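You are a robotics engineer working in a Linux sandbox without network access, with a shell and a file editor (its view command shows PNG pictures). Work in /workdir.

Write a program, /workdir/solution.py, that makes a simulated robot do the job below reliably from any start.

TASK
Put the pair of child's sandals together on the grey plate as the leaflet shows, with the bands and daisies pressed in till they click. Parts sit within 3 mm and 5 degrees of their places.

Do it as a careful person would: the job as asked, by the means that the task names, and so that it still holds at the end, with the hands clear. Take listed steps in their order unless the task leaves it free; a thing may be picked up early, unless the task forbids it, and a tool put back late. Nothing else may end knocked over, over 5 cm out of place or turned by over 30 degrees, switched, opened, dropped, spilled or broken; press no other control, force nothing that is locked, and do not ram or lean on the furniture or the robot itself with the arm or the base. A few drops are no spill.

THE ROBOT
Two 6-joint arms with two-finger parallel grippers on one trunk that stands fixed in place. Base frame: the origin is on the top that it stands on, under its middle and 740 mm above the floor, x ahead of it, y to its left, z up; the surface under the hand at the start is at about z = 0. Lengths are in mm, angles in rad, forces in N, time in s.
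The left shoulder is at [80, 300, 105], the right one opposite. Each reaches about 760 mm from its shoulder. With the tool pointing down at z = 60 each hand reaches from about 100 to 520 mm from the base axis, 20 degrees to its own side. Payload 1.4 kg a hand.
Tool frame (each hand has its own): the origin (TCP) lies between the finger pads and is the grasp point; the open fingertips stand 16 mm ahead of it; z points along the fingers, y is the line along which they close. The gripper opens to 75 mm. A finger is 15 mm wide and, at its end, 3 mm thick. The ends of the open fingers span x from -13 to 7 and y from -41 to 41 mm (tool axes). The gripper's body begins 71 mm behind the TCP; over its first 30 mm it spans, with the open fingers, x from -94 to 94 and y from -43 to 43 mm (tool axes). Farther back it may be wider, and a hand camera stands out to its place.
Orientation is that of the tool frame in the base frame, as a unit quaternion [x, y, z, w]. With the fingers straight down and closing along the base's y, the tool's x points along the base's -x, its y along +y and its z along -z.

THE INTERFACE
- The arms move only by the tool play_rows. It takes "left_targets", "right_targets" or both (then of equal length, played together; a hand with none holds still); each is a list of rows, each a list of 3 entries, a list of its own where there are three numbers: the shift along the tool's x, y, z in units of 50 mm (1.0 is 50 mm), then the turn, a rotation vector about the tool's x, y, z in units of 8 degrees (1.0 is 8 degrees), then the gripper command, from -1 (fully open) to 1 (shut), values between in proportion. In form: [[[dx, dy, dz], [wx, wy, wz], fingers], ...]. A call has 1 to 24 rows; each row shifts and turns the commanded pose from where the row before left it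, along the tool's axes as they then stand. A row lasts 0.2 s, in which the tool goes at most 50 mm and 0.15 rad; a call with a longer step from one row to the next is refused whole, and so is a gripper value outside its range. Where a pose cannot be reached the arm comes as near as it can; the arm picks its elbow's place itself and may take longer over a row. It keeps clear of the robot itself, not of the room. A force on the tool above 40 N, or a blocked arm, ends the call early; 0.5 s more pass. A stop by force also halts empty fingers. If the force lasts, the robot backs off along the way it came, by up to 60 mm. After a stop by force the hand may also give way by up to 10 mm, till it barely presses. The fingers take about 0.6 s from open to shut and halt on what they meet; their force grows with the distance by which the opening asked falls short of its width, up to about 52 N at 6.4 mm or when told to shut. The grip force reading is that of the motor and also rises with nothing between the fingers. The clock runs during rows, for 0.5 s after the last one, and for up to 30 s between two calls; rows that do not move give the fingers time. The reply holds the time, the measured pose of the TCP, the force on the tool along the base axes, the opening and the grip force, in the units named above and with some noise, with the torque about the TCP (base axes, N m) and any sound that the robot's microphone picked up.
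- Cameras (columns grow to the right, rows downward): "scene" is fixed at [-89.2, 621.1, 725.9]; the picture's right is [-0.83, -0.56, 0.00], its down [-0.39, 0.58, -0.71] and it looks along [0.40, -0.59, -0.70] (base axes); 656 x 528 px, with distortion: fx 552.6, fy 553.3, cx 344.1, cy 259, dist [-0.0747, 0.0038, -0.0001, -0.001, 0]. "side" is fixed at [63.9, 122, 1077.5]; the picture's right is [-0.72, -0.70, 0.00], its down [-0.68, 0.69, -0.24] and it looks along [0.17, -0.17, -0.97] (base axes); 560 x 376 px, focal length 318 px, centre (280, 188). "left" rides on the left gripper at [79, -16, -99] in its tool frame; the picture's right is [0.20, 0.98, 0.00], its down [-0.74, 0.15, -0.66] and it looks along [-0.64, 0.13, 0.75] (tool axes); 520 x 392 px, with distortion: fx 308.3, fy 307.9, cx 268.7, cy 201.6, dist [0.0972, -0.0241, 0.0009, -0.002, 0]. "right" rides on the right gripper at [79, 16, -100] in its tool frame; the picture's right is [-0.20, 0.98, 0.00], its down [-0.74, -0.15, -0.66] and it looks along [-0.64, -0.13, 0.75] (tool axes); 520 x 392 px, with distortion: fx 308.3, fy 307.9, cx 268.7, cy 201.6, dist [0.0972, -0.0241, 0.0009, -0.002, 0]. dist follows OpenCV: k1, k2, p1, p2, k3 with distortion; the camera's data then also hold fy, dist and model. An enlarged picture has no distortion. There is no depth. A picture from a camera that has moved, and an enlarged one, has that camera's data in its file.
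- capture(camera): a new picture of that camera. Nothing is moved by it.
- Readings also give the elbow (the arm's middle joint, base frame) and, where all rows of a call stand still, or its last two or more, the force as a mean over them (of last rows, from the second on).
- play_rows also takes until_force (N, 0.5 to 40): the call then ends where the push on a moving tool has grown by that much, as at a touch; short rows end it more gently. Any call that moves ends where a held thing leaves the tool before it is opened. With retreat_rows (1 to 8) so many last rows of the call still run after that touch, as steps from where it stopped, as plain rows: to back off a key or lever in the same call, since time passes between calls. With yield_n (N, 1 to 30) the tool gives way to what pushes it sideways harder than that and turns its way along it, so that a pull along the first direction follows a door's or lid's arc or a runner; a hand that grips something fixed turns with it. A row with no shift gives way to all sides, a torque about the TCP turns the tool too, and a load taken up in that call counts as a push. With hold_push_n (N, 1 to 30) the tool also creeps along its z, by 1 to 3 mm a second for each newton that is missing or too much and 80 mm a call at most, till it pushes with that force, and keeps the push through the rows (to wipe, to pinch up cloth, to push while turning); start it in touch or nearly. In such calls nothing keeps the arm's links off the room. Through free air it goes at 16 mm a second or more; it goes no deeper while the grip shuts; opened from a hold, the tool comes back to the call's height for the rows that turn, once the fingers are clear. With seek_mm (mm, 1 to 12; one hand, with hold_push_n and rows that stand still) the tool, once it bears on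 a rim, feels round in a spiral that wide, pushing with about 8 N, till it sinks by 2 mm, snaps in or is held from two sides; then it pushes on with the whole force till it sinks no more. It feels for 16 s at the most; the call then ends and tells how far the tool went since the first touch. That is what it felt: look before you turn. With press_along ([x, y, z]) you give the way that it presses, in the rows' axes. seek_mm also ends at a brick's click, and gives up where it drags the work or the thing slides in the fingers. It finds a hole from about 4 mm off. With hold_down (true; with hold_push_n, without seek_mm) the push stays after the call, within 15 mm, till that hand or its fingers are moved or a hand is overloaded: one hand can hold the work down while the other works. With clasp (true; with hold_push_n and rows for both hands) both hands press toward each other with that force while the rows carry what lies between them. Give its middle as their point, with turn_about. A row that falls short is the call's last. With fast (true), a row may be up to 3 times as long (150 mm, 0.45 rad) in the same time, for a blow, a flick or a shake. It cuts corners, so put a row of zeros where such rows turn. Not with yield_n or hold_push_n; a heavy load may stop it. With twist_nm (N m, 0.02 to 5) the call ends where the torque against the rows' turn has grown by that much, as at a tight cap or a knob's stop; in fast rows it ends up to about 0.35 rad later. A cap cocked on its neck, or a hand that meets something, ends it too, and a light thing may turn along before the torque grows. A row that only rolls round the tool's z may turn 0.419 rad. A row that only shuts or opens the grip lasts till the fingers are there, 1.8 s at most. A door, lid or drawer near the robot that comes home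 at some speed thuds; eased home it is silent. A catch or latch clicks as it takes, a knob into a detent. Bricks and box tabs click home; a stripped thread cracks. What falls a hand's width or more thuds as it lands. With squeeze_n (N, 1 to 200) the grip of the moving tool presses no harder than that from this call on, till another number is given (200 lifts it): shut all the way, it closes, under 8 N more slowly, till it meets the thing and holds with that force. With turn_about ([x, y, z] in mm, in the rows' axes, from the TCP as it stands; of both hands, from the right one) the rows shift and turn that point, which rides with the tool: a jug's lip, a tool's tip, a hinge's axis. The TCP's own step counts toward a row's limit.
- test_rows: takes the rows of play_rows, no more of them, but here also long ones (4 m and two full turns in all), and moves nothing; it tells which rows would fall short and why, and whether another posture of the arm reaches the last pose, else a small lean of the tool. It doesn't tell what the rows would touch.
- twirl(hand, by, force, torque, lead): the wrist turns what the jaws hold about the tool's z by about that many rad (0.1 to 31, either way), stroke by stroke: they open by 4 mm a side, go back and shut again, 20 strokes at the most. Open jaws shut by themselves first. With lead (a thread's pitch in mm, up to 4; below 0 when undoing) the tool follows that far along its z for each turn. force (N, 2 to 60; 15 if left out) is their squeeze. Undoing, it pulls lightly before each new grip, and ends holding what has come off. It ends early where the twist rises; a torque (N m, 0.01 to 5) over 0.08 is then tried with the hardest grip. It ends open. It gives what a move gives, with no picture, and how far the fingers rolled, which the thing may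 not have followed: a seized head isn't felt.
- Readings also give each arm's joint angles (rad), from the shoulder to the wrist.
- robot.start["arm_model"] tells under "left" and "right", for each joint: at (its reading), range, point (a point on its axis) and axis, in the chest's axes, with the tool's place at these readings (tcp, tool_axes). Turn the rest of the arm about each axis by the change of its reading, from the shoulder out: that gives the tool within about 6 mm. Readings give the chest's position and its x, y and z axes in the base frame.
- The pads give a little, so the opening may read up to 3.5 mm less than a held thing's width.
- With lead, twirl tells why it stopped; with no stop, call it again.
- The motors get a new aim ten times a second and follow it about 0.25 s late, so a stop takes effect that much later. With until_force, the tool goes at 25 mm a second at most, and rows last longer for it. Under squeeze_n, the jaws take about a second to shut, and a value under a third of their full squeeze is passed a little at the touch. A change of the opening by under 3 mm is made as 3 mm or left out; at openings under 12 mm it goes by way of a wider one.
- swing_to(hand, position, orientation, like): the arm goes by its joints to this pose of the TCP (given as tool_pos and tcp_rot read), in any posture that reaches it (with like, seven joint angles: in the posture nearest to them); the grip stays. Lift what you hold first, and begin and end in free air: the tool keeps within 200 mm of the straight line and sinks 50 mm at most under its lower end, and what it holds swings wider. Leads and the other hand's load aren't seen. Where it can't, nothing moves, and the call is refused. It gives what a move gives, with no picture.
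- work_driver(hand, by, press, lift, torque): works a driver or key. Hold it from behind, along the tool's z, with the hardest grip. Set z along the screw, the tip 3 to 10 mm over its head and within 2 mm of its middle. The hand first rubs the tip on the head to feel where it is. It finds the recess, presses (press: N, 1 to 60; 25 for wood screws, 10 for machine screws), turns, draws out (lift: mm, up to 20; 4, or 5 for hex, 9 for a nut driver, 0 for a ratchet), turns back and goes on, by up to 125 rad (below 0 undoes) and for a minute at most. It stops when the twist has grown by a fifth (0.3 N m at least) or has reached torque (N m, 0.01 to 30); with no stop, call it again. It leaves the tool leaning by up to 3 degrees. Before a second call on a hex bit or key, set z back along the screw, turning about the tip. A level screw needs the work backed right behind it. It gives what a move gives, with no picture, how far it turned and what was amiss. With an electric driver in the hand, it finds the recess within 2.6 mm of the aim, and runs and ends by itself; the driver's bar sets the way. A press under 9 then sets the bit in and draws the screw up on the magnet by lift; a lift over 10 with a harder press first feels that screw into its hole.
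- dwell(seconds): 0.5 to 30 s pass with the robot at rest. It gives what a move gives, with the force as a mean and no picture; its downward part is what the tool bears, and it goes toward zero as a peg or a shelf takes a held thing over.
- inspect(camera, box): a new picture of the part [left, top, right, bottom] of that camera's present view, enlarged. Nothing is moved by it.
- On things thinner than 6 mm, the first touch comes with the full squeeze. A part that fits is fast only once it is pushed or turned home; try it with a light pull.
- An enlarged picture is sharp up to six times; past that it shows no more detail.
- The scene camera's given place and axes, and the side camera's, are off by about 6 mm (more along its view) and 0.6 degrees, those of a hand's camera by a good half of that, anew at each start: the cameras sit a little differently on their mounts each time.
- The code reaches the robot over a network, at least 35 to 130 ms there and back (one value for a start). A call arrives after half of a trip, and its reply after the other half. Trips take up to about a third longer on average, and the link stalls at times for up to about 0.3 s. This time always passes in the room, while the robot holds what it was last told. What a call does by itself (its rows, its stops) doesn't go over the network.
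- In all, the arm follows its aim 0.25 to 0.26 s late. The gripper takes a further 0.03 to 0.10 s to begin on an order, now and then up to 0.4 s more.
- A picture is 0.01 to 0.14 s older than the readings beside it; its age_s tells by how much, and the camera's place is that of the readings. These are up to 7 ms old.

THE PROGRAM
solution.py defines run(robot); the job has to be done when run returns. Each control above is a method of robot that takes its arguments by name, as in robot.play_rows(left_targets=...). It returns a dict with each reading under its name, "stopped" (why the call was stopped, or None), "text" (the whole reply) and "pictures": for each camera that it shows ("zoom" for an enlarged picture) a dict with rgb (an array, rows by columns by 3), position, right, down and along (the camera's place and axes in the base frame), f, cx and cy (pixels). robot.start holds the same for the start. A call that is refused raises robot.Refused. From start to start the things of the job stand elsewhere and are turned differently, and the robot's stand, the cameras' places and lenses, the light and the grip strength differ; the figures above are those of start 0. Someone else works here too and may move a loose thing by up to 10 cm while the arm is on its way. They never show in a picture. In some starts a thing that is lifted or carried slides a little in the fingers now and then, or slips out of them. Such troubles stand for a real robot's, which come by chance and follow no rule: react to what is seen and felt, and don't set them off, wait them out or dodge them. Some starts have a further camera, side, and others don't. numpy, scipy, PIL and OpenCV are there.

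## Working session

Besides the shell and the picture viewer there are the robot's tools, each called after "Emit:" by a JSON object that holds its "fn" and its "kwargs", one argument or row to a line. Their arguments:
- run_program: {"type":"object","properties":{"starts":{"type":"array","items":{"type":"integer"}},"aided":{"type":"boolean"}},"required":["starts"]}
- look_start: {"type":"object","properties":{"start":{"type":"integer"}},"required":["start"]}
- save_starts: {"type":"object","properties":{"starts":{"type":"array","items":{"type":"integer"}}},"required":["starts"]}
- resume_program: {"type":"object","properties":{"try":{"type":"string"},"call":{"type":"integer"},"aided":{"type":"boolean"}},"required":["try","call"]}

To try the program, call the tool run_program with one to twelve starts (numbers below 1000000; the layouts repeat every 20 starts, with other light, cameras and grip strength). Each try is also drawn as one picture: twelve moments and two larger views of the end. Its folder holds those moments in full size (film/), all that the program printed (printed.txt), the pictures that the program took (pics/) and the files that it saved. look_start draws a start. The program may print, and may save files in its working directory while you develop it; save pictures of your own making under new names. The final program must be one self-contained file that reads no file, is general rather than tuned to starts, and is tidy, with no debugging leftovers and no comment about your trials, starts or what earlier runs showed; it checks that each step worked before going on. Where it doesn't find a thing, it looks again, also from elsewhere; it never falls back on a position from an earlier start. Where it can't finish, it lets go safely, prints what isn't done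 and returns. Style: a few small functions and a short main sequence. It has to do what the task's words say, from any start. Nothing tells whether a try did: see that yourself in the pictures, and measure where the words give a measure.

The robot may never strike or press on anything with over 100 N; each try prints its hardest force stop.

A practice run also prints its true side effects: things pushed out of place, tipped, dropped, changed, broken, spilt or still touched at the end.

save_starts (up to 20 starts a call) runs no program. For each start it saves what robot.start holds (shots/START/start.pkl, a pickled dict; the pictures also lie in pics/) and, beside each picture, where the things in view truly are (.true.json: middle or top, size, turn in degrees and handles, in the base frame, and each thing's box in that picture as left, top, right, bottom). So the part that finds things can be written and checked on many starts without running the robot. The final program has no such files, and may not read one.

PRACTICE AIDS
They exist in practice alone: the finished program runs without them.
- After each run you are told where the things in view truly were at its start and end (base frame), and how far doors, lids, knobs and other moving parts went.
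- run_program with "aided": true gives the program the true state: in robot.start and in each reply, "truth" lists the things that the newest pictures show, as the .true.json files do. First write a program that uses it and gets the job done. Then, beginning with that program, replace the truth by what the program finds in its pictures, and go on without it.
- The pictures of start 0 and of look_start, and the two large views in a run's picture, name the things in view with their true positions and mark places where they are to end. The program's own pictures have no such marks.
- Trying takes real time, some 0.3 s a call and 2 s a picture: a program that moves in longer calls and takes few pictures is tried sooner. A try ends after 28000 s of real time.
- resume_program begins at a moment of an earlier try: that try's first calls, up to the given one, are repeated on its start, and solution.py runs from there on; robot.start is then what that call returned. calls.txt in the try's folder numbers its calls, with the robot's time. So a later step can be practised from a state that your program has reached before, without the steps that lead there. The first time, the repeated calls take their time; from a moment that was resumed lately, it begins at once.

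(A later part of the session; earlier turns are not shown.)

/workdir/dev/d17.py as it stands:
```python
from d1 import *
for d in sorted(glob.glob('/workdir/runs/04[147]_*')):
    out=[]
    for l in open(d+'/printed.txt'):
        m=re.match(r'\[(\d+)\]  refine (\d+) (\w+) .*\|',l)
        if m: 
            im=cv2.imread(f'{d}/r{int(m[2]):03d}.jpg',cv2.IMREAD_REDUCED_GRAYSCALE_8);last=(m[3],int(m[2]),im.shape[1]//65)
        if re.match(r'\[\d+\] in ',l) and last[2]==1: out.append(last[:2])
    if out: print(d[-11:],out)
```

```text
.                                                                                                                                                                                                                                                                                                                                                                                                                                                                                                                                                                                                                                                                                                                                                                                                                                                                                                                                                                                                                                                                                                                                                                                                                                                                                                                                                                                                                                                                                                          
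clicks 8 troubles 0 errors 0 heard []

start 67: the program ran to its end; ended at 1635 s after 1293 calls; force stops 0; side effects: none; picture: runs/049_start67/film.png
truly, at the start (base frame, mm): sandal assembly plate middle [303.0, 61.0, 8.0], turned -90.0 degrees; left sandal tread middle [323.0, 257.0, 29.0], turned 0.0 degrees; left cork platform middle [323.0, 357.0, 23.0], turned 0.0 degrees; left footbed middle [323.0, 457.0, 19.0], turned 0.0 degrees; right sandal tread middle [238.0, -68.0, 24.0], turned -16.0 degrees; right cork platform middle [313.0, -216.0, 23.0], turned 1.0 degrees; right footbed middle [315.0, -316.0, 19.0], turned 1.0 degrees; instep band middle [578.0, 465.0, 8.0], turned 160.0 degrees; middle band middle [467.0, 203.0, 13.0], turned -50.0 degrees; left toe band middle [585.0, 358.0, 8.0], turned 26.0 degrees; daisy stud middle [453.0, 384.0, 15.0], turned 178.0 degrees; instep band middle [493.0, -322.0, 40.0], turned 1.0 degrees; middle band middle [488.0, -107.0, 32.0], turned 1.0 degrees; right toe band middle [491.0, -217.0, 31.0], turned 1.0 degrees; daisy stud middle [446.0, -231.0, 15.0], turned 105.0 degrees; left sandal parts board middle [365.0, 358.0, 11.0], turned -90.0 degrees
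truly, at the end (base frame, mm): sandal assembly plate middle [303.0, 61.0, 8.0], turned -90.0 degrees; left sandal tread middle [302.0, 111.0, 21.0], turned 1.0 degrees; left cork platform middle [302.0, 111.0, 21.0], turned 0.0 degrees; left footbed middle [302.0, 111.0, 31.0], turned 0.0 degrees; right sandal tread middle [302.0, 11.0, 21.0], turned -1.0 degrees; right cork platform middle [302.0, 11.0, 21.0], turned 0.0 degrees; right footbed middle [302.0, 11.0, 31.0], turned -1.0 degrees; middle band middle [336.0, 112.0, 43.0], turned -180.0 degrees; left toe band middle [375.0, 110.0, 42.0], turned 1.0 degrees; daisy stud middle [375.0, 110.0, 64.0], turned -88.0 degrees; instep band middle [296.0, 7.0, 51.0], turned 179.0 degrees; middle band middle [336.0, 10.0, 43.0], turned 179.0 degrees; right toe band middle [375.0, 12.0, 42.0], turned 179.0 degrees; daisy stud middle [375.0, 12.0, 64.0], turned 149.0 degrees; left sandal parts board middle [365.0, 358.0, 11.0], turned -90.0 degrees; duster middle [264.0, 605.0, 19.0], its own corners [[333.0, 650.0, 1.0], [312.0, 576.0, 18.0], [174.0, 554.0, 1.0], [177.0, 636.0, 11.0]], 24% lying open
 refine 168 daisy 0.96/243 [0.1, -0.1, 0.1, 0.1, 0.1, 0.1] | footbed 0.71/14 [0.1, -0.4, 0.6, -0.0, -0.0, -0.0] | instep 0.88/19  | middle 0.93/113  | toe 0.95/180 
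[1275]    miss [-0.2 -0.2  0.7 -0.1  0.1  0.2] 0.3
[1282]  refine 169 daisy 0.90/111 [0.5, 0.3, 0.0, -0.4, 0.2, -0.2] | footbed 0.73/27 [0.8, 0.4, 0.1, -0.0, 0.3, -0.3] | instep 0.50/0  | middle 0.95/89  | toe 0.94/45 
[1285]  refine 170 daisy 0.87/104 [0.6, 0.3, 0.4, -0.4, 0.1, -0.1] | footbed 0.71/26 [0.5, 0.5, 0.7, -0.1, -0.0, 0.1] | instep 0.50/0  | middle 0.96/89  | toe 0.93/40 
[1287] over [-1.53 -0.   -1.35 -0.1   0.29  0.13] [1.0, -0.9, 0.8]
[1288] HEARD snap
[1288] press left [ 0.26 -0.21  1.  ] 0.0 20 stopped in row 17 snap [-1.62  0.42 -3.34 -1.09 -1.06  0.05] [-5.2, 3.7, 2.9]
[1291]  refine 171 daisy 0.89/111 [0.0, 0.8, -1.2, 0.3, -0.1, 0.1] | footbed 0.90/35 [0.0, 0.7, -0.3, -0.0, 0.1, 0.0] | instep 0.50/0  | middle 0.95/90  | toe 0.94/42 
[1291]    miss [-0.1  0.3 -0.1  0.   0.5  0. ] 0.3
Both sandals are put together.
.                                                                                                                                                                                                                                                                                                                                                                                                                                                                                                                                                                                                                                                                                                                                                                                                                                                                                                                                                                                                                                                                                                                                                                                                                                                                                                                                                                                                                                                                                                          
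clicks 8 troubles 5 errors 0 heard []

start 68: the program ran to its end; ended at 1203 s after 1009 calls; force stops 0; side effects: none; picture: runs/049_start68/film.png
truly, at the start (base frame, mm): sandal assembly plate middle [259.0, -20.0, 8.0], turned -90.0 degrees; left sandal tread middle [270.0, 160.0, 29.0], turned 0.0 degrees; left cork platform middle [271.0, 260.0, 23.0], turned 0.0 degrees; left footbed middle [272.0, 360.0, 19.0], turned 0.0 degrees; right sandal tread middle [273.0, -207.0, 29.0], turned 0.0 degrees; right cork platform middle [273.0, -307.0, 23.0], turned 0.0 degrees; right footbed middle [273.0, -407.0, 19.0], turned 0.0 degrees; instep band middle [513.0, 361.0, 8.0], turned -152.0 degrees; middle band middle [412.0, 20.0, 8.0], turned 3.0 degrees; left toe band middle [517.0, 260.0, 8.0], turned 15.0 degrees; daisy stud middle [410.0, 117.0, 15.0], turned 54.0 degrees; instep band middle [459.0, -439.0, 19.0], turned 105.0 degrees; middle band middle [451.0, -203.0, 32.0], turned 0.0 degrees; right toe band middle [451.0, -313.0, 31.0], turned 0.0 degrees; daisy stud middle [411.0, -170.0, 15.0], turned 117.0 degrees; right sandal parts board middle [315.0, -308.0, 11.0], turned -90.0 degrees
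truly, at the end (base frame, mm): sandal assembly plate middle [259.0, -20.0, 8.0], turned -90.0 degrees; left sandal tread middle [259.0, 30.0, 21.0], turned 1.0 degrees; left cork platform middle [258.0, 30.0, 21.0], turned 1.0 degrees; left footbed middle [258.0, 30.0, 31.0], turned 0.0 degrees; right sandal tread middle [259.0, -70.0, 21.0], turned 0.0 degrees; right cork platform middle [259.0, -70.0, 21.0], turned 0.0 degrees; right footbed middle [259.0, -69.0, 31.0], turned 0.0 degrees; instep band middle [252.0, 33.0, 51.0], turned -179.0 degrees; middle band middle [292.0, 30.0, 43.0], turned -179.0 degrees; left toe band middle [331.0, 28.0, 42.0], turned 0.0 degrees; daisy stud middle [331.0, 28.0, 64.0], turned 28.0 degrees; instep band middle [252.0, -73.0, 51.0], turned 180.0 degrees; middle band middle [292.0, -70.0, 43.0], turned 0.0 degrees; right toe band middle [331.0, -67.0, 42.0], turned 0.0 degrees; daisy stud middle [331.0, -67.0, 64.0], turned 90.0 degrees; duster middle [214.0, 505.0, 19.0], its own corners [[283.0, 550.0, 1.0], [262.0, 476.0, 18.0], [124.0, 454.0, 1.0], [127.0, 536.0, 11.0]], 24% lying open
efine 161 daisy 0.95/247 [0.0, -0.3, 0.4, -0.0, -0.0, 0.1] | footbed 0.52/11 [-0.0, -0.2, 0.3, -0.1, 0.0, -0.0] | instep 0.77/27  | middle 0.93/142  | toe 0.91/141 
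[991]    miss [-0.3  0.2  1.   0.1  0.  -0.1] 0.3
[998]  refine 162 daisy 0.95/121 [0.3, -0.7, -0.2, 0.3, 0.3, -0.1] | footbed 0.92/41 [0.1, -0.7, 0.2, 0.1, 0.2, -0.0] | instep 0.50/0  | middle 0.92/82  | toe 0.93/37 
[1001]  refine 163 daisy 0.91/113 [0.2, -0.2, -0.0, -0.2, 0.1, 0.0] | footbed 0.94/41 [0.2, 0.2, -0.0, 0.0, 0.1, -0.1] | instep 0.50/0  | middle 0.92/80  | toe 0.93/39 
[1003] over [-0.39  0.79 -2.2  -0.15  0.06  0.3 ] [1.2, 0.8, 1.3]
[1004] HEARD snap
[1004] press right [0.31 0.2  1.  ] 0.0 20 stopped in row 14 snap [ 0.4  -0.84 -1.87  0.87 -1.18  0.07] [-3.4, -2.4, 2.8]
[1007]  refine 164 daisy 0.96/123 [-0.3, 0.3, -0.7, 0.0, -0.4, 0.1] | footbed 0.92/41 [-0.1, 0.3, 0.1, -0.0, -0.1, 0.2] | instep 0.50/0  | middle 0.91/82  | toe 0.93/40 
[1007]    miss [ 0.2  0.1  0.   0.1  0.2 -0.1] 0.3
Both sandals are put together.
.                                                                                                                                                                                                                                                                                                                                                                                                                                                                                                                                                                                                                                                                                                                                                                                                                                                                                                                                                                                                                                                                                                                                                                                                                                                                                                                                                                                                                                                                                                          
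clicks 8 troubles 2 errors 0 heard []

start 71: the program ran to its end; ended at 1150 s after 966 calls; force stops 0; side effects: none; picture: runs/049_start71/film.png
truly, at the start (base frame, mm): sandal assembly plate middle [280.0, 25.0, 8.0], turned -90.0 degrees; left sandal tread middle [238.0, 200.0, 29.0], turned 4.0 degrees; left cork platform middle [273.0, 307.0, 23.0], turned 0.0 degrees; left footbed middle [273.0, 407.0, 19.0], turned 0.0 degrees; right sandal tread middle [286.0, -135.0, 26.0], turned 6.0 degrees; right cork platform middle [262.0, -271.0, 23.0], turned 6.0 degrees; right footbed middle [271.0, -370.0, 19.0], turned 6.0 degrees; instep band middle [469.0, 457.0, 9.0], turned -135.0 degrees; middle band middle [503.0, 278.0, 8.0], turned 41.0 degrees; left toe band middle [451.0, 313.0, 31.0], turned 0.0 degrees; daisy stud middle [399.0, 152.0, 7.0], turned -155.0 degrees; instep band middle [508.0, -333.0, 30.0], turned -98.0 degrees; middle band middle [467.0, -173.0, 22.0], turned 5.0 degrees; right toe band middle [430.0, -310.0, 16.0], turned -179.0 degrees; daisy stud middle [383.0, -209.0, 21.0], turned -84.0 degrees; left sandal parts board middle [315.0, 308.0, 11.0], turned -90.0 degrees
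truly, at the end (base frame, mm): sandal assembly plate middle [280.0, 25.0, 8.0], turned -90.0 degrees; left sandal tread middle [279.0, 75.0, 21.0], turned 0.0 degrees; left cork platform middle [278.0, 75.0, 21.0], turned 0.0 degrees; left footbed middle [279.0, 75.0, 31.0], turned 0.0 degrees; right sandal tread middle [280.0, -24.0, 21.0], turned 0.0 degrees; right cork platform middle [280.0, -24.0, 21.0], turned 0.0 degrees; right footbed middle [279.0, -24.0, 31.0], turned 0.0 degrees; instep band middle [272.0, 79.0, 51.0], turned 0.0 degrees; middle band middle [312.0, 76.0, 43.0], turned -1.0 degrees; left toe band middle [351.0, 73.0, 42.0], turned 180.0 degrees; daisy stud middle [351.0, 73.0, 64.0], turned -150.0 degrees; instep band middle [273.0, -28.0, 51.0], turned 0.0 degrees; middle band middle [313.0, -24.0, 43.0], turned 0.0 degrees; right toe band middle [352.0, -22.0, 42.0], turned 0.0 degrees; daisy stud middle [352.0, -22.0, 64.0], turned -29.0 degrees; left sandal parts board middle [315.0, 308.0, 11.0], turned -90.0 degrees
 0.5] 0.2
[948]  refine 160 daisy 0.95/226 [0.1, 0.6, -0.7, 1.3, 0.7, 0.3] | footbed 0.95/67 [0.1, 0.1, 0.3, -0.1, -0.0, 0.1] | instep 0.50/0  | middle 0.98/116  | toe 0.96/166 
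[948]    miss [0.  0.2 0.7 0.3 0.1 0.7] 0.3
[955]  refine 161 daisy 0.95/116 [0.9, 0.0, 0.4, -0.6, -0.2, -0.4] | footbed 0.93/40 [1.0, 0.8, 0.8, 0.1, -0.0, -0.0] | instep 0.50/0  | middle 0.95/86  | toe 0.93/40 
[958]  refine 162 daisy 0.90/105 [0.1, 0.5, -0.1, -0.1, -0.1, 0.2] | footbed 0.93/37 [0.2, 0.3, -0.2, 0.0, 0.0, 0.1] | instep 0.50/0  | middle 0.84/73  | toe 0.93/37 
[960] over [-0.78 -0.16 -0.43  0.04  0.1   0.09] [-4.0, 3.3, -1.5]
[961] HEARD snap
[961] press left [ 0.29 -0.22  1.  ] 0.8 20 stopped in row 14 snap [-1.27  0.54 -2.29 -0.51 -0.93  0.  ] [-3.7, 2.2, 2.2]
[964]  refine 163 daisy 0.94/115 [0.1, 0.9, -1.2, 0.0, 0.3, -0.1] | footbed 0.93/39 [0.0, 0.5, -0.2, 0.0, 0.1, 0.1] | instep 0.50/0  | middle 0.94/84  | toe 0.93/38 
[964]    miss [-0.  -0.1 -0.6 -0.4  0.1  0.3] 0.2
Both sandals are put together.
.                                                                                                                                                                                                                                                                                                                                                                                                                                                                                                                                                                                                                                                                                                                                                                                                                                                                                                                                                                                                                                                                                                                                                                                                                                                                                                                                                                                                                                                                                                          
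clicks 8 troubles 0 errors 0 heard []

start 72: the program ran to its end; ended at 1037 s after 915 calls; force stops 0; side effects: none; picture: runs/049_start72/film.png
truly, at the start (base frame, mm): sandal assembly plate middle [329.0, -65.0, 8.0], turned -93.0 degrees; left sandal tread middle [322.0, 49.0, 25.0], turned 159.0 degrees; left cork platform middle [323.0, 207.0, 23.0], turned 0.0 degrees; left footbed middle [323.0, 307.0, 19.0], turned 0.0 degrees; right sandal tread middle [323.0, -261.0, 29.0], turned -2.0 degrees; right cork platform middle [320.0, -361.0, 23.0], turned -2.0 degrees; right footbed middle [317.0, -461.0, 19.0], turned -2.0 degrees; instep band middle [500.0, 353.0, 13.0], turned -154.0 degrees; middle band middle [501.0, 103.0, 32.0], turned 0.0 degrees; left toe band middle [501.0, 213.0, 31.0], turned 0.0 degrees; daisy stud middle [450.0, 158.0, 21.0], turned -90.0 degrees; instep band middle [535.0, -446.0, 13.0], turned -12.0 degrees; middle band middle [501.0, -262.0, 32.0], turned -2.0 degrees; right toe band middle [498.0, -372.0, 31.0], turned -2.0 degrees; daisy stud middle [464.0, -238.0, 15.0], turned 91.0 degrees; right sandal parts board middle [362.0, -363.0, 11.0], turned -92.0 degrees
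truly, at the end (base frame, mm): sandal assembly plate middle [329.0, -65.0, 8.0], turned -93.0 degrees; left sandal tread middle [333.0, -17.0, 21.0], turned -3.0 degrees; left cork platform middle [332.0, -16.0, 21.0], turned -3.0 degrees; left footbed middle [332.0, -16.0, 31.0], turned -3.0 degrees; right sandal tread middle [326.0, -116.0, 21.0], turned -3.0 degrees; right cork platform middle [326.0, -117.0, 21.0], turned -3.0 degrees; right footbed middle [326.0, -116.0, 31.0], turned -3.0 degrees; instep band middle [326.0, -12.0, 51.0], turned -4.0 degrees; middle band middle [366.0, -18.0, 43.0], turned -3.0 degrees; left toe band middle [405.0, -22.0, 42.0], turned -3.0 degrees; daisy stud middle [405.0, -22.0, 64.0], turned -93.0 degrees; instep band middle [320.0, -120.0, 51.0], turned -3.0 degrees; middle band middle [360.0, -119.0, 43.0], turned 177.0 degrees; right toe band middle [399.0, -119.0, 42.0], turned 177.0 degrees; daisy stud middle [399.0, -119.0, 64.0], turned 86.0 degrees; duster middle [264.0, 455.0, 19.0], its own corners [[333.0, 500.0, 1.0], [312.0, 426.0, 18.0], [174.0, 404.0, 1.0], [177.0, 486.0, 11.0]], 24% lying open

[897]  refine 149 daisy 0.90/233 [0.1, -0.1, 0.4, -0.0, -0.0, -0.4] | footbed 0.86/29 [0.3, -0.0, 0.5, 0.0, -0.0, -0.0] | instep 0.88/46  | middle 0.91/129  | toe 0.97/176 
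[897]    miss [-0.3 -0.4  0.8  0.   0.1 -0.3] 0.5
[904]  refine 150 daisy 0.94/117 [0.6, -0.2, 0.4, 0.5, 0.1, 0.1] | footbed 0.93/39 [0.1, -0.7, 0.4, 0.1, 0.3, 0.4] | instep 0.50/0  | middle 0.93/82  | toe 0.93/37 
[907]  refine 151 daisy 0.90/111 [-0.1, -0.0, 0.1, -0.0, 0.1, 0.3] | footbed 0.93/38 [0.0, 0.2, 0.0, 0.0, 0.2, -0.1] | instep 0.50/0  | middle 0.92/79  | toe 0.93/34 
[909] over [-0.36 -0.39 -0.87  0.16 -0.   -0.13] [0.9, 0.9, 1.8]
[910] HEARD snap
[910] press right [0.31 0.14 1.  ] 0.0 20 stopped in row 14 snap [-1.3  -0.63 -1.78  0.63 -1.01 -0.13] [-4.8, -2.9, 2.6]
[913]  refine 152 daisy 0.91/113 [-0.1, -0.7, -0.6, -0.1, 0.0, 0.0] | footbed 0.93/39 [0.2, -0.6, 0.2, 0.0, -0.0, -0.0] | instep 0.50/0  | middle 0.91/80  | toe 0.93/36 
[913]    miss [-0.2  0.3  0.6 -0.3 -0.1 -0.2] 0.3
Both sandals are put together.
.                                                                                                                                                                                                                                                                                                                                                                                                                                                                                                                                                                                                                                                                                                                                                                                                                                                                                                                                                                                                                                                                                                                                                                                                                                                                                                                                                                                                                                                                                                          
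clicks 8 troubles 0 errors 0 heard []

start 73: the program ran to its end; ended at 1095 s after 922 calls; force stops 0; side effects: none; picture: runs/049_start73/film.png
truly, at the start (base frame, mm): sandal assembly plate middle [269.0, 27.0, 8.0], turned -95.0 degrees; left sandal tread middle [264.0, 206.0, 29.0], turned 0.0 degrees; left cork platform middle [265.0, 306.0, 23.0], turned 0.0 degrees; left footbed middle [265.0, 406.0, 19.0], turned 0.0 degrees; right sandal tread middle [260.0, -164.0, 29.0], turned 0.0 degrees; right cork platform middle [260.0, -264.0, 23.0], turned 0.0 degrees; right footbed middle [259.0, -364.0, 19.0], turned 0.0 degrees; instep band middle [443.0, 415.0, 40.0], turned 0.0 degrees; middle band middle [442.0, 200.0, 32.0], turned 0.0 degrees; left toe band middle [465.0, 310.0, 19.0], turned -9.0 degrees; daisy stud middle [398.0, 300.0, 15.0], turned -11.0 degrees; instep band middle [497.0, -394.0, 8.0], turned -28.0 degrees; middle band middle [438.0, -161.0, 32.0], turned 0.0 degrees; right toe band middle [502.0, -189.0, 8.0], turned 163.0 degrees; daisy stud middle [387.0, -215.0, 21.0], turned -90.0 degrees; left sandal parts board middle [307.0, 306.0, 11.0], turned -90.0 degrees
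truly, at the end (base frame, mm): sandal assembly plate middle [269.0, 27.0, 8.0], turned -95.0 degrees; left sandal tread middle [272.0, 76.0, 21.0], turned -5.0 degrees; left cork platform middle [272.0, 76.0, 21.0], turned -5.0 degrees; left footbed middle [272.0, 77.0, 31.0], turned -5.0 degrees; right sandal tread middle [263.0, -23.0, 21.0], turned -6.0 degrees; right cork platform middle [263.0, -23.0, 21.0], turned -6.0 degrees; right footbed middle [263.0, -23.0, 31.0], turned -6.0 degrees; instep band middle [266.0, 81.0, 51.0], turned -6.0 degrees; middle band middle [305.0, 73.0, 43.0], turned 175.0 degrees; left toe band middle [344.0, 67.0, 42.0], turned 175.0 degrees; daisy stud middle [344.0, 67.0, 64.0], turned 85.0 degrees; instep band middle [256.0, -26.0, 51.0], turned -6.0 degrees; middle band middle [296.0, -27.0, 43.0], turned -6.0 degrees; right toe band middle [335.0, -28.0, 42.0], turned 174.0 degrees; daisy stud middle [335.0, -28.0, 64.0], turned 143.0 degrees; left sandal parts board middle [307.0, 306.0, 11.0], turned -90.0 degrees
]  refine 152 daisy 0.89/223 [-0.3, -0.5, 0.3, -0.2, 0.3, -1.0] | footbed 0.89/37 [-0.1, -0.2, 0.3, -0.1, -0.0, -0.0] | instep 0.50/0  | middle 0.97/119  | toe 0.97/169 
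[904]    miss [-0.2 -0.   1.   0.1  0.1 -1.1] 0.2
[911]  refine 153 daisy 0.92/114 [0.3, -0.5, 0.5, 0.7, -0.2, -0.0] | footbed 0.93/39 [0.1, -0.7, 0.6, -0.1, 0.1, 0.1] | instep 0.50/0  | middle 0.92/83  | toe 0.93/39 
[914]  refine 154 daisy 0.89/108 [0.7, -1.0, 0.0, 0.1, 0.1, 0.1] | footbed 0.93/38 [0.8, -0.7, 0.2, -0.0, 0.1, -0.2] | instep 0.50/0  | middle 0.93/80  | toe 0.93/37 
[916] over [-0.44  0.45  0.19  0.31  0.09  0.11] [-0.5, 0.9, 1.7]
[917] HEARD snap
[917] press right [0.3  0.29 1.  ] 0.0 20 stopped in row 16 snap [-1.04 -0.6  -3.49  0.84 -0.76  0.17] [-3.4, -2.6, 3.9]
[920]  refine 155 daisy 0.94/117 [0.1, -1.3, -0.9, -0.3, 0.0, -0.2] | footbed 0.93/38 [0.2, -0.9, -0.3, 0.0, 0.1, -0.1] | instep 0.50/0  | middle 0.91/79  | toe 0.93/37 
[920]    miss [-0.5 -0.   0.4  0.1 -0.6 -1. ] 0.4
Both sandals are put together.
.                                                                                                                                                                                                                                                                                                                                                                                                                                                                                                                                                                                                                                                                                                                                                                                                                                                                                                                                                                                                                                                                                                                                                                                                                                                                                                                                                                                                                                                                                                          
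clicks 8 troubles 0 errors 0 heard []

start 75: the program ran to its end; ended at 1130 s after 1009 calls; force stops 0; side effects: none; picture: runs/049_start75/film.png
truly, at the start (base frame, mm): sandal assembly plate middle [312.0, 128.0, 8.0], turned -95.0 degrees; left sandal tread middle [323.0, 307.0, 29.0], turned 0.0 degrees; left cork platform middle [323.0, 407.0, 23.0], turned 0.0 degrees; left footbed middle [323.0, 507.0, 19.0], turned 0.0 degrees; right sandal tread middle [306.0, -66.0, 29.0], turned 2.0 degrees; right cork platform middle [310.0, -166.0, 23.0], turned 2.0 degrees; right footbed middle [314.0, -266.0, 19.0], turned 2.0 degrees; instep band middle [497.0, 557.0, 20.0], turned 102.0 degrees; middle band middle [501.0, 303.0, 32.0], turned 0.0 degrees; left toe band middle [501.0, 413.0, 31.0], turned 0.0 degrees; daisy stud middle [462.0, 364.0, 17.0], turned -68.0 degrees; instep band middle [539.0, -123.0, 8.0], turned -160.0 degrees; middle band middle [483.0, -54.0, 32.0], turned 2.0 degrees; right toe band middle [465.0, -134.0, 16.0], turned -100.0 degrees; daisy stud middle [461.0, -274.0, 15.0], turned 96.0 degrees; duster middle [264.0, 655.0, 19.0], its own corners [[333.0, 700.0, 1.0], [312.0, 626.0, 18.0], [174.0, 604.0, 1.0], [177.0, 686.0, 11.0]], 24% lying open
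truly, at the end (base frame, mm): sandal assembly plate middle [312.0, 128.0, 8.0], turned -95.0 degrees; left sandal tread middle [316.0, 177.0, 21.0], turned -5.0 degrees; left cork platform middle [316.0, 177.0, 21.0], turned -5.0 degrees; left footbed middle [316.0, 177.0, 31.0], turned -5.0 degrees; right sandal tread middle [307.0, 79.0, 21.0], turned -5.0 degrees; right cork platform middle [306.0, 79.0, 21.0], turned -5.0 degrees; right footbed middle [306.0, 79.0, 31.0], turned -5.0 degrees; instep band middle [310.0, 181.0, 51.0], turned 175.0 degrees; middle band middle [350.0, 174.0, 43.0], turned -5.0 degrees; left toe band middle [388.0, 169.0, 42.0], turned -5.0 degrees; daisy stud middle [388.0, 169.0, 64.0], turned -95.0 degrees; instep band middle [300.0, 76.0, 51.0], turned 175.0 degrees; middle band middle [340.0, 76.0, 43.0], turned -5.0 degrees; right toe band middle [379.0, 75.0, 42.0], turned 176.0 degrees; daisy stud middle [379.0, 75.0, 64.0], turned 145.0 degrees; left sandal parts board middle [365.0, 408.0, 11.0], turned -90.0 degrees
91]  refine 166 daisy 0.96/250 [0.2, -0.1, -0.2, 0.2, -0.2, -0.2] | footbed 0.94/55 [0.2, 0.0, 0.3, 0.0, 0.0, 0.0] | instep 0.50/0  | middle 0.90/135  | toe 0.98/118 
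[991]    miss [-0.1 -0.1  0.8  0.1 -0.1 -0.2] 0.1
[998]  refine 167 daisy 0.90/113 [0.5, 0.3, 0.4, -0.8, -0.2, -0.1] | footbed 0.93/37 [0.7, 0.3, 0.0, -0.1, 0.0, -0.0] | instep 0.50/0  | middle 0.96/90  | toe 0.94/44 
[1001]  refine 168 daisy 0.86/112 [0.3, 0.8, -0.4, -0.1, 0.1, 0.1] | footbed 0.55/20 [0.1, 0.1, -0.7, 0.2, 0.1, 0.2] | instep 0.50/0  | middle 0.96/88  | toe 0.91/40 
[1003] over [-0.56 -0.13  0.61 -0.05 -0.06 -0.17] [-0.4, 0.0, 1.4]
[1004] HEARD snap
[1004] press left [ 0.28 -0.28  1.  ] 0.3 20 stopped in row 15 snap [-1.4  -0.36 -2.8  -0.94 -0.93 -0.08] [-3.5, 2.2, 2.1]
[1007]  refine 169 daisy 0.87/111 [0.7, 0.5, -0.7, -0.0, -0.1, 0.4] | footbed 0.52/19 [0.5, 0.2, 0.0, 0.1, -0.0, 0.1] | instep 0.50/0  | middle 0.96/91  | toe 0.94/43 
[1007]    miss [-0.8 -0.7  0.9  0.9 -0.9 -0.1] 0.9
Both sandals are put together.
.                                                                                                                                                                                                                                                                                                                                                                                                                                                                                                                                                                                                                                                                                                                                                                                                                                                                                                                                                                                                                                                                                                                                                                                                                                                                                                                                                                                                                                                                                                          
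clicks 8 troubles 0 errors 0 heard []

start 90: the program ran to its end; ended at 1215 s after 1103 calls; force stops 0; side effects: none; picture: runs/049_start90/film.png
truly, at the start (base frame, mm): sandal assembly plate middle [330.0, -75.0, 8.0], turned -90.0 degrees; left sandal tread middle [275.0, 54.0, 26.0], turned 42.0 degrees; left cork platform middle [323.0, 207.0, 23.0], turned 0.0 degrees; left footbed middle [323.0, 307.0, 19.0], turned 0.0 degrees; right sandal tread middle [269.0, -236.0, 26.0], turned -179.0 degrees; right cork platform middle [317.0, -365.0, 23.0], turned 3.0 degrees; right footbed middle [322.0, -465.0, 19.0], turned 3.0 degrees; instep band middle [478.0, 372.0, 13.0], turned -114.0 degrees; middle band middle [501.0, 103.0, 32.0], turned 0.0 degrees; left toe band middle [546.0, 220.0, 25.0], turned 86.0 degrees; daisy stud middle [462.0, 93.0, 15.0], turned -29.0 degrees; instep band middle [553.0, -469.0, 8.0], turned -166.0 degrees; middle band middle [490.0, -252.0, 32.0], turned 3.0 degrees; right toe band middle [495.0, -362.0, 31.0], turned 3.0 degrees; daisy stud middle [453.0, -300.0, 17.0], turned -92.0 degrees; right sandal parts board middle [359.0, -363.0, 11.0], turned -87.0 degrees
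truly, at the end (base frame, mm): sandal assembly plate middle [330.0, -75.0, 8.0], turned -90.0 degrees; left sandal tread middle [330.0, -26.0, 21.0], turned 0.0 degrees; left cork platform middle [330.0, -26.0, 21.0], turned 1.0 degrees; left footbed middle [330.0, -26.0, 31.0], turned 0.0 degrees; right sandal tread middle [330.0, -123.0, 21.0], turned 0.0 degrees; right cork platform middle [330.0, -123.0, 21.0], turned 0.0 degrees; right footbed middle [330.0, -123.0, 31.0], turned 0.0 degrees; instep band middle [324.0, -22.0, 51.0], turned 1.0 degrees; middle band middle [363.0, -25.0, 43.0], turned 0.0 degrees; left toe band middle [402.0, -28.0, 42.0], turned 0.0 degrees; daisy stud middle [402.0, -28.0, 64.0], turned -28.0 degrees; instep band middle [323.0, -127.0, 51.0], turned 0.0 degrees; middle band middle [363.0, -123.0, 43.0], turned 0.0 degrees; right toe band middle [402.0, -121.0, 42.0], turned -179.0 degrees; daisy stud middle [402.0, -121.0, 64.0], turned -149.0 degrees; duster middle [264.0, 455.0, 19.0], its own corners [[333.0, 500.0, 1.0], [312.0, 426.0, 18.0], [174.0, 404.0, 1.0], [177.0, 486.0, 11.0]], 24% lying open
  refine 181 daisy 0.83/145 [-1.1, 0.6, 1.3, -0.7, -0.4, 0.7] | footbed 0.42/5 [0.1, 0.9, 0.8, 0.0, -0.3, -0.1] | instep 0.50/0  | middle 0.86/110  | toe 0.95/133 
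[1085]    miss [ 0.2 -0.2  1.1  0.1 -0.2  0.8] 0.3
[1092]  refine 182 daisy 0.94/118 [0.5, -1.1, -0.5, 1.0, 0.5, 0.2] | footbed 0.78/32 [0.2, -1.4, 0.3, -0.1, 0.1, 0.1] | instep 0.50/0  | middle 0.96/82  | toe 0.88/34 
[1095]  refine 183 daisy 0.88/105 [0.5, -0.1, 0.5, -0.0, -0.1, 0.1] | footbed 0.72/28 [0.5, -0.5, 0.8, -0.1, -0.0, -0.1] | instep 0.50/0  | middle 0.96/83  | toe 0.93/34 
[1097] over [ 0.37  0.18  0.11  0.25  0.05 -0.14] [-1.6, 0.7, 0.9]
[1098] HEARD snap
[1098] press right [0.31 0.22 1.  ] 0.0 20 stopped in row 15 snap [ 0.62 -1.36 -2.34  0.86 -1.34  0.29] [-4.5, -2.3, 3.4]
[1101]  refine 184 daisy 0.93/120 [0.2, 0.3, -0.4, 0.0, -0.2, 0.5] | footbed 0.73/32 [0.1, 0.7, 0.0, -0.1, 0.0, 0.0] | instep 0.50/0  | middle 0.91/81  | toe 0.94/41 
[1101]    miss [ 0.1 -0.1 -0.4 -0.5  0.8  1.6] 0.2
Both sandals are put together.
.                                                                                                                                                                                                                                                                                                                                                                                                                                                                                                                                                                                                                                                                                                                                                                                                                                                                                                                                                                                                                                                                                                                                                                                                                                                                                                                                                                                                                                                                                                          
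clicks 8 troubles 1 errors 0 heard []
```

```bash
cd /workdir; for s in 60 67 68 90; do echo "== $s"; grep -n -B3 -A2 "TROUBLE" runs/049_start$s/printed.txt | cut -c1-170; done; cd dev; sed -i 's/04\[147\]/049/' d17.py; python d17.py
```

```text
== 60
135-== checkpoint 357 (6, 'instep', 'left') t=414
136-[359] pick instep left left [ 0.06 28.55 20.56] 3.15 tilt 15.0 at [ 567.  381.    9. -122.   12.  122.] skew [0. 0. 0.] cost 0.55
137-[365]  refine 54 instep 0.02/0 [0.0, 0.0, 0.0, 0.0, 0.0, 0.0]
138:[368] TROUBLE it is not where it should be None
139-[378] pick instep left left [ 0.06 26.96 10.65] 3.15 tilt 30.0 at [ 634.  366.    7. -124.    9.  123.] skew [0. 0. 0.] cost 0.55
140-[382]  refine 55 instep 0.92/151 [-1.6, 1.7, -0.4, 0.9, 0.5, 0.8]
== 67
175-[454] hand over [  0.06 -28.55  20.56] 16.0 [344.  47. 138.  79. -69.  64.]
176-[457] way right 2
177-[462]  refine 69 instep 0.38/58 [-2.8, -0.4, 1.1, -5.6, 10.6, -2.4]
178:[465] TROUBLE it is not where it should be None
179-[476]  refine 70 instep 0.22/41 [0.6, 1.8, 1.4, -5.9, 12.0, -4.0]
180-[476] put down [353. -88.  24.  28. -59.  36.]
--
270-== checkpoint 680 (9, 'middle', 'right') t=816
271-[681] pick middle right right [-0.   0.  30.8] 16.0 tilt 30.0 at [ 482. -103.   22.   -0.    0.    1.] skew [0. 0. 0.] cost 0.4
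272-[687]  refine 104 middle 0.02/0 [0.0, 0.0, 0.0, 0.0, 0.0, 0.0]
273:[690] TROUBLE it is not where it should be None
274-[791] pick middle right right [  0.04 -10.52  29.72] 16.0 tilt 18.0 at [ 247. -125.   36.    7.    9.  -40.] skew [0. 0. 0.] cost 0.7155807350727359
275-[797]  refine 105 middle 0.98/132 [-0.2, -0.9, 0.3, -0.2, -0.2, -0.0]
--
348-== checkpoint 937 (11, 'toe', 'right') t=1158
349-[938] pick toe right right [ 0.   0.  21.7] 16.0 tilt 15.0 at [ 484. -213.   22.    0.   -0.    1.] skew [0. 0. 0.] cost 0.4
350-[944]  refine 133 toe 0.02/0 [0.0, 0.0, 0.0, 0.0, 0.0, 0.0]
351:[947] TROUBLE it is not where it should be None
352-[1048] pick toe right right [-1.14 -8.8  20.98] 16.0 tilt 10.0 at [335. -61.  37.   2.   4. -62.] skew [0. 0. 0.] cost 0.6641114909772746
353-[1054]  refine 134 toe 0.98/137 [0.4, -0.5, -0.7, -1.0, -1.1, 1.0]
--
408-== checkpoint 1167 (13, 'daisy', 'right') t=1454
409-[1168] pick daisy right right [0. 0. 3.] 23.0 tilt 16.0 at [ 440. -227.   14.   -1.   -2.  136.] skew [0. 0. 0.] cost 0.0
410-[1175]  refine 157 daisy 0.03/1 [1.5, -1.0, 2.0, -0.2, -0.1, 0.1]
411:[1178] TROUBLE it is not where it should be None
412:[1202] TROUBLE no grasp reaches it None
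413-[1213] pick daisy right right [0. 0. 3.] 23.0 tilt 13.0 at [ 305. -377.    7.  171.   51.   -4.] skew [0. 0. 0.] cost 2.2
414-[1218]  refine 158 daisy 0.88/80 [-0.6, 0.4, 2.6, 0.4, -1.1, 0.6]
== 68
121-[332]  refine 47 footbed 0.89/182 [0.6, -0.5, -0.3, -0.1, -0.1, -0.0]
122-[334] closed in [-0.61  0.31 -1.53  0.02  0.14 -0.15] None
123-[336] grip right width 56.3 for 55.7 force 15.4
124:[337] TROUBLE stopped in row 4 (right hand): the held thing left the tool; the commanded pose is now the measured one None
125-[353] pick footbed right right [-46.  -2.  -1.] 55.7 tilt 0.0 at [ 285. -408.   14.   -0.    0.   -1.] skew [0. 0. 0.] cost 0.23
126-[357]  refine 48 footbed 0.94/228 [-0.8, 0.1, 2.3, 0.2, 0.1, 0.3]
--
395-== checkpoint 927 (13, 'daisy', 'right') t=1098
396-[928] pick daisy right right [0. 0. 3.] 23.0 tilt 16.0 at [ 418. -168.   14.   -2.   -0.  147.] skew [0. 0. 0.] cost 0.0
397-[935]  refine 153 daisy 0.04/2 [0.8, -2.2, -1.2, 0.1, -0.0, 0.1]
398:[938] TROUBLE it is not where it should be None
399-[948] pick daisy right right [0. 0. 3.] 23.0 tilt 5.0 at [ 380. -242.   13.  -21.  -17.  -48.] skew [0. 0. 0.] cost 0.0
400-[952] way right 2
== 90
351-== checkpoint 801 (10, 'toe', 'left') t=869
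352-[802] pick toe left left [-0.   0.  21.7] 16.0 tilt 23.0 at [541. 223.  16.   7.   5.  86.] skew [0. 0. 0.] cost 0.4
353-[808]  refine 133 toe 0.04/3 [-0.1, -2.2, -0.2, 0.3, -0.1, 1.3]
354:[811] TROUBLE it is not where it should be None
355-[821] pick toe left left [-3.87 29.77  6.79] 3.15 tilt 18.0 at [544. 212.  14.  67.  92. -73.] skew [25.78  0.    0.  ] cost 0.55
356-[825]  refine 134 toe 0.94/164 [1.0, 0.4, 0.5, -1.1, -0.8, -1.2]
```

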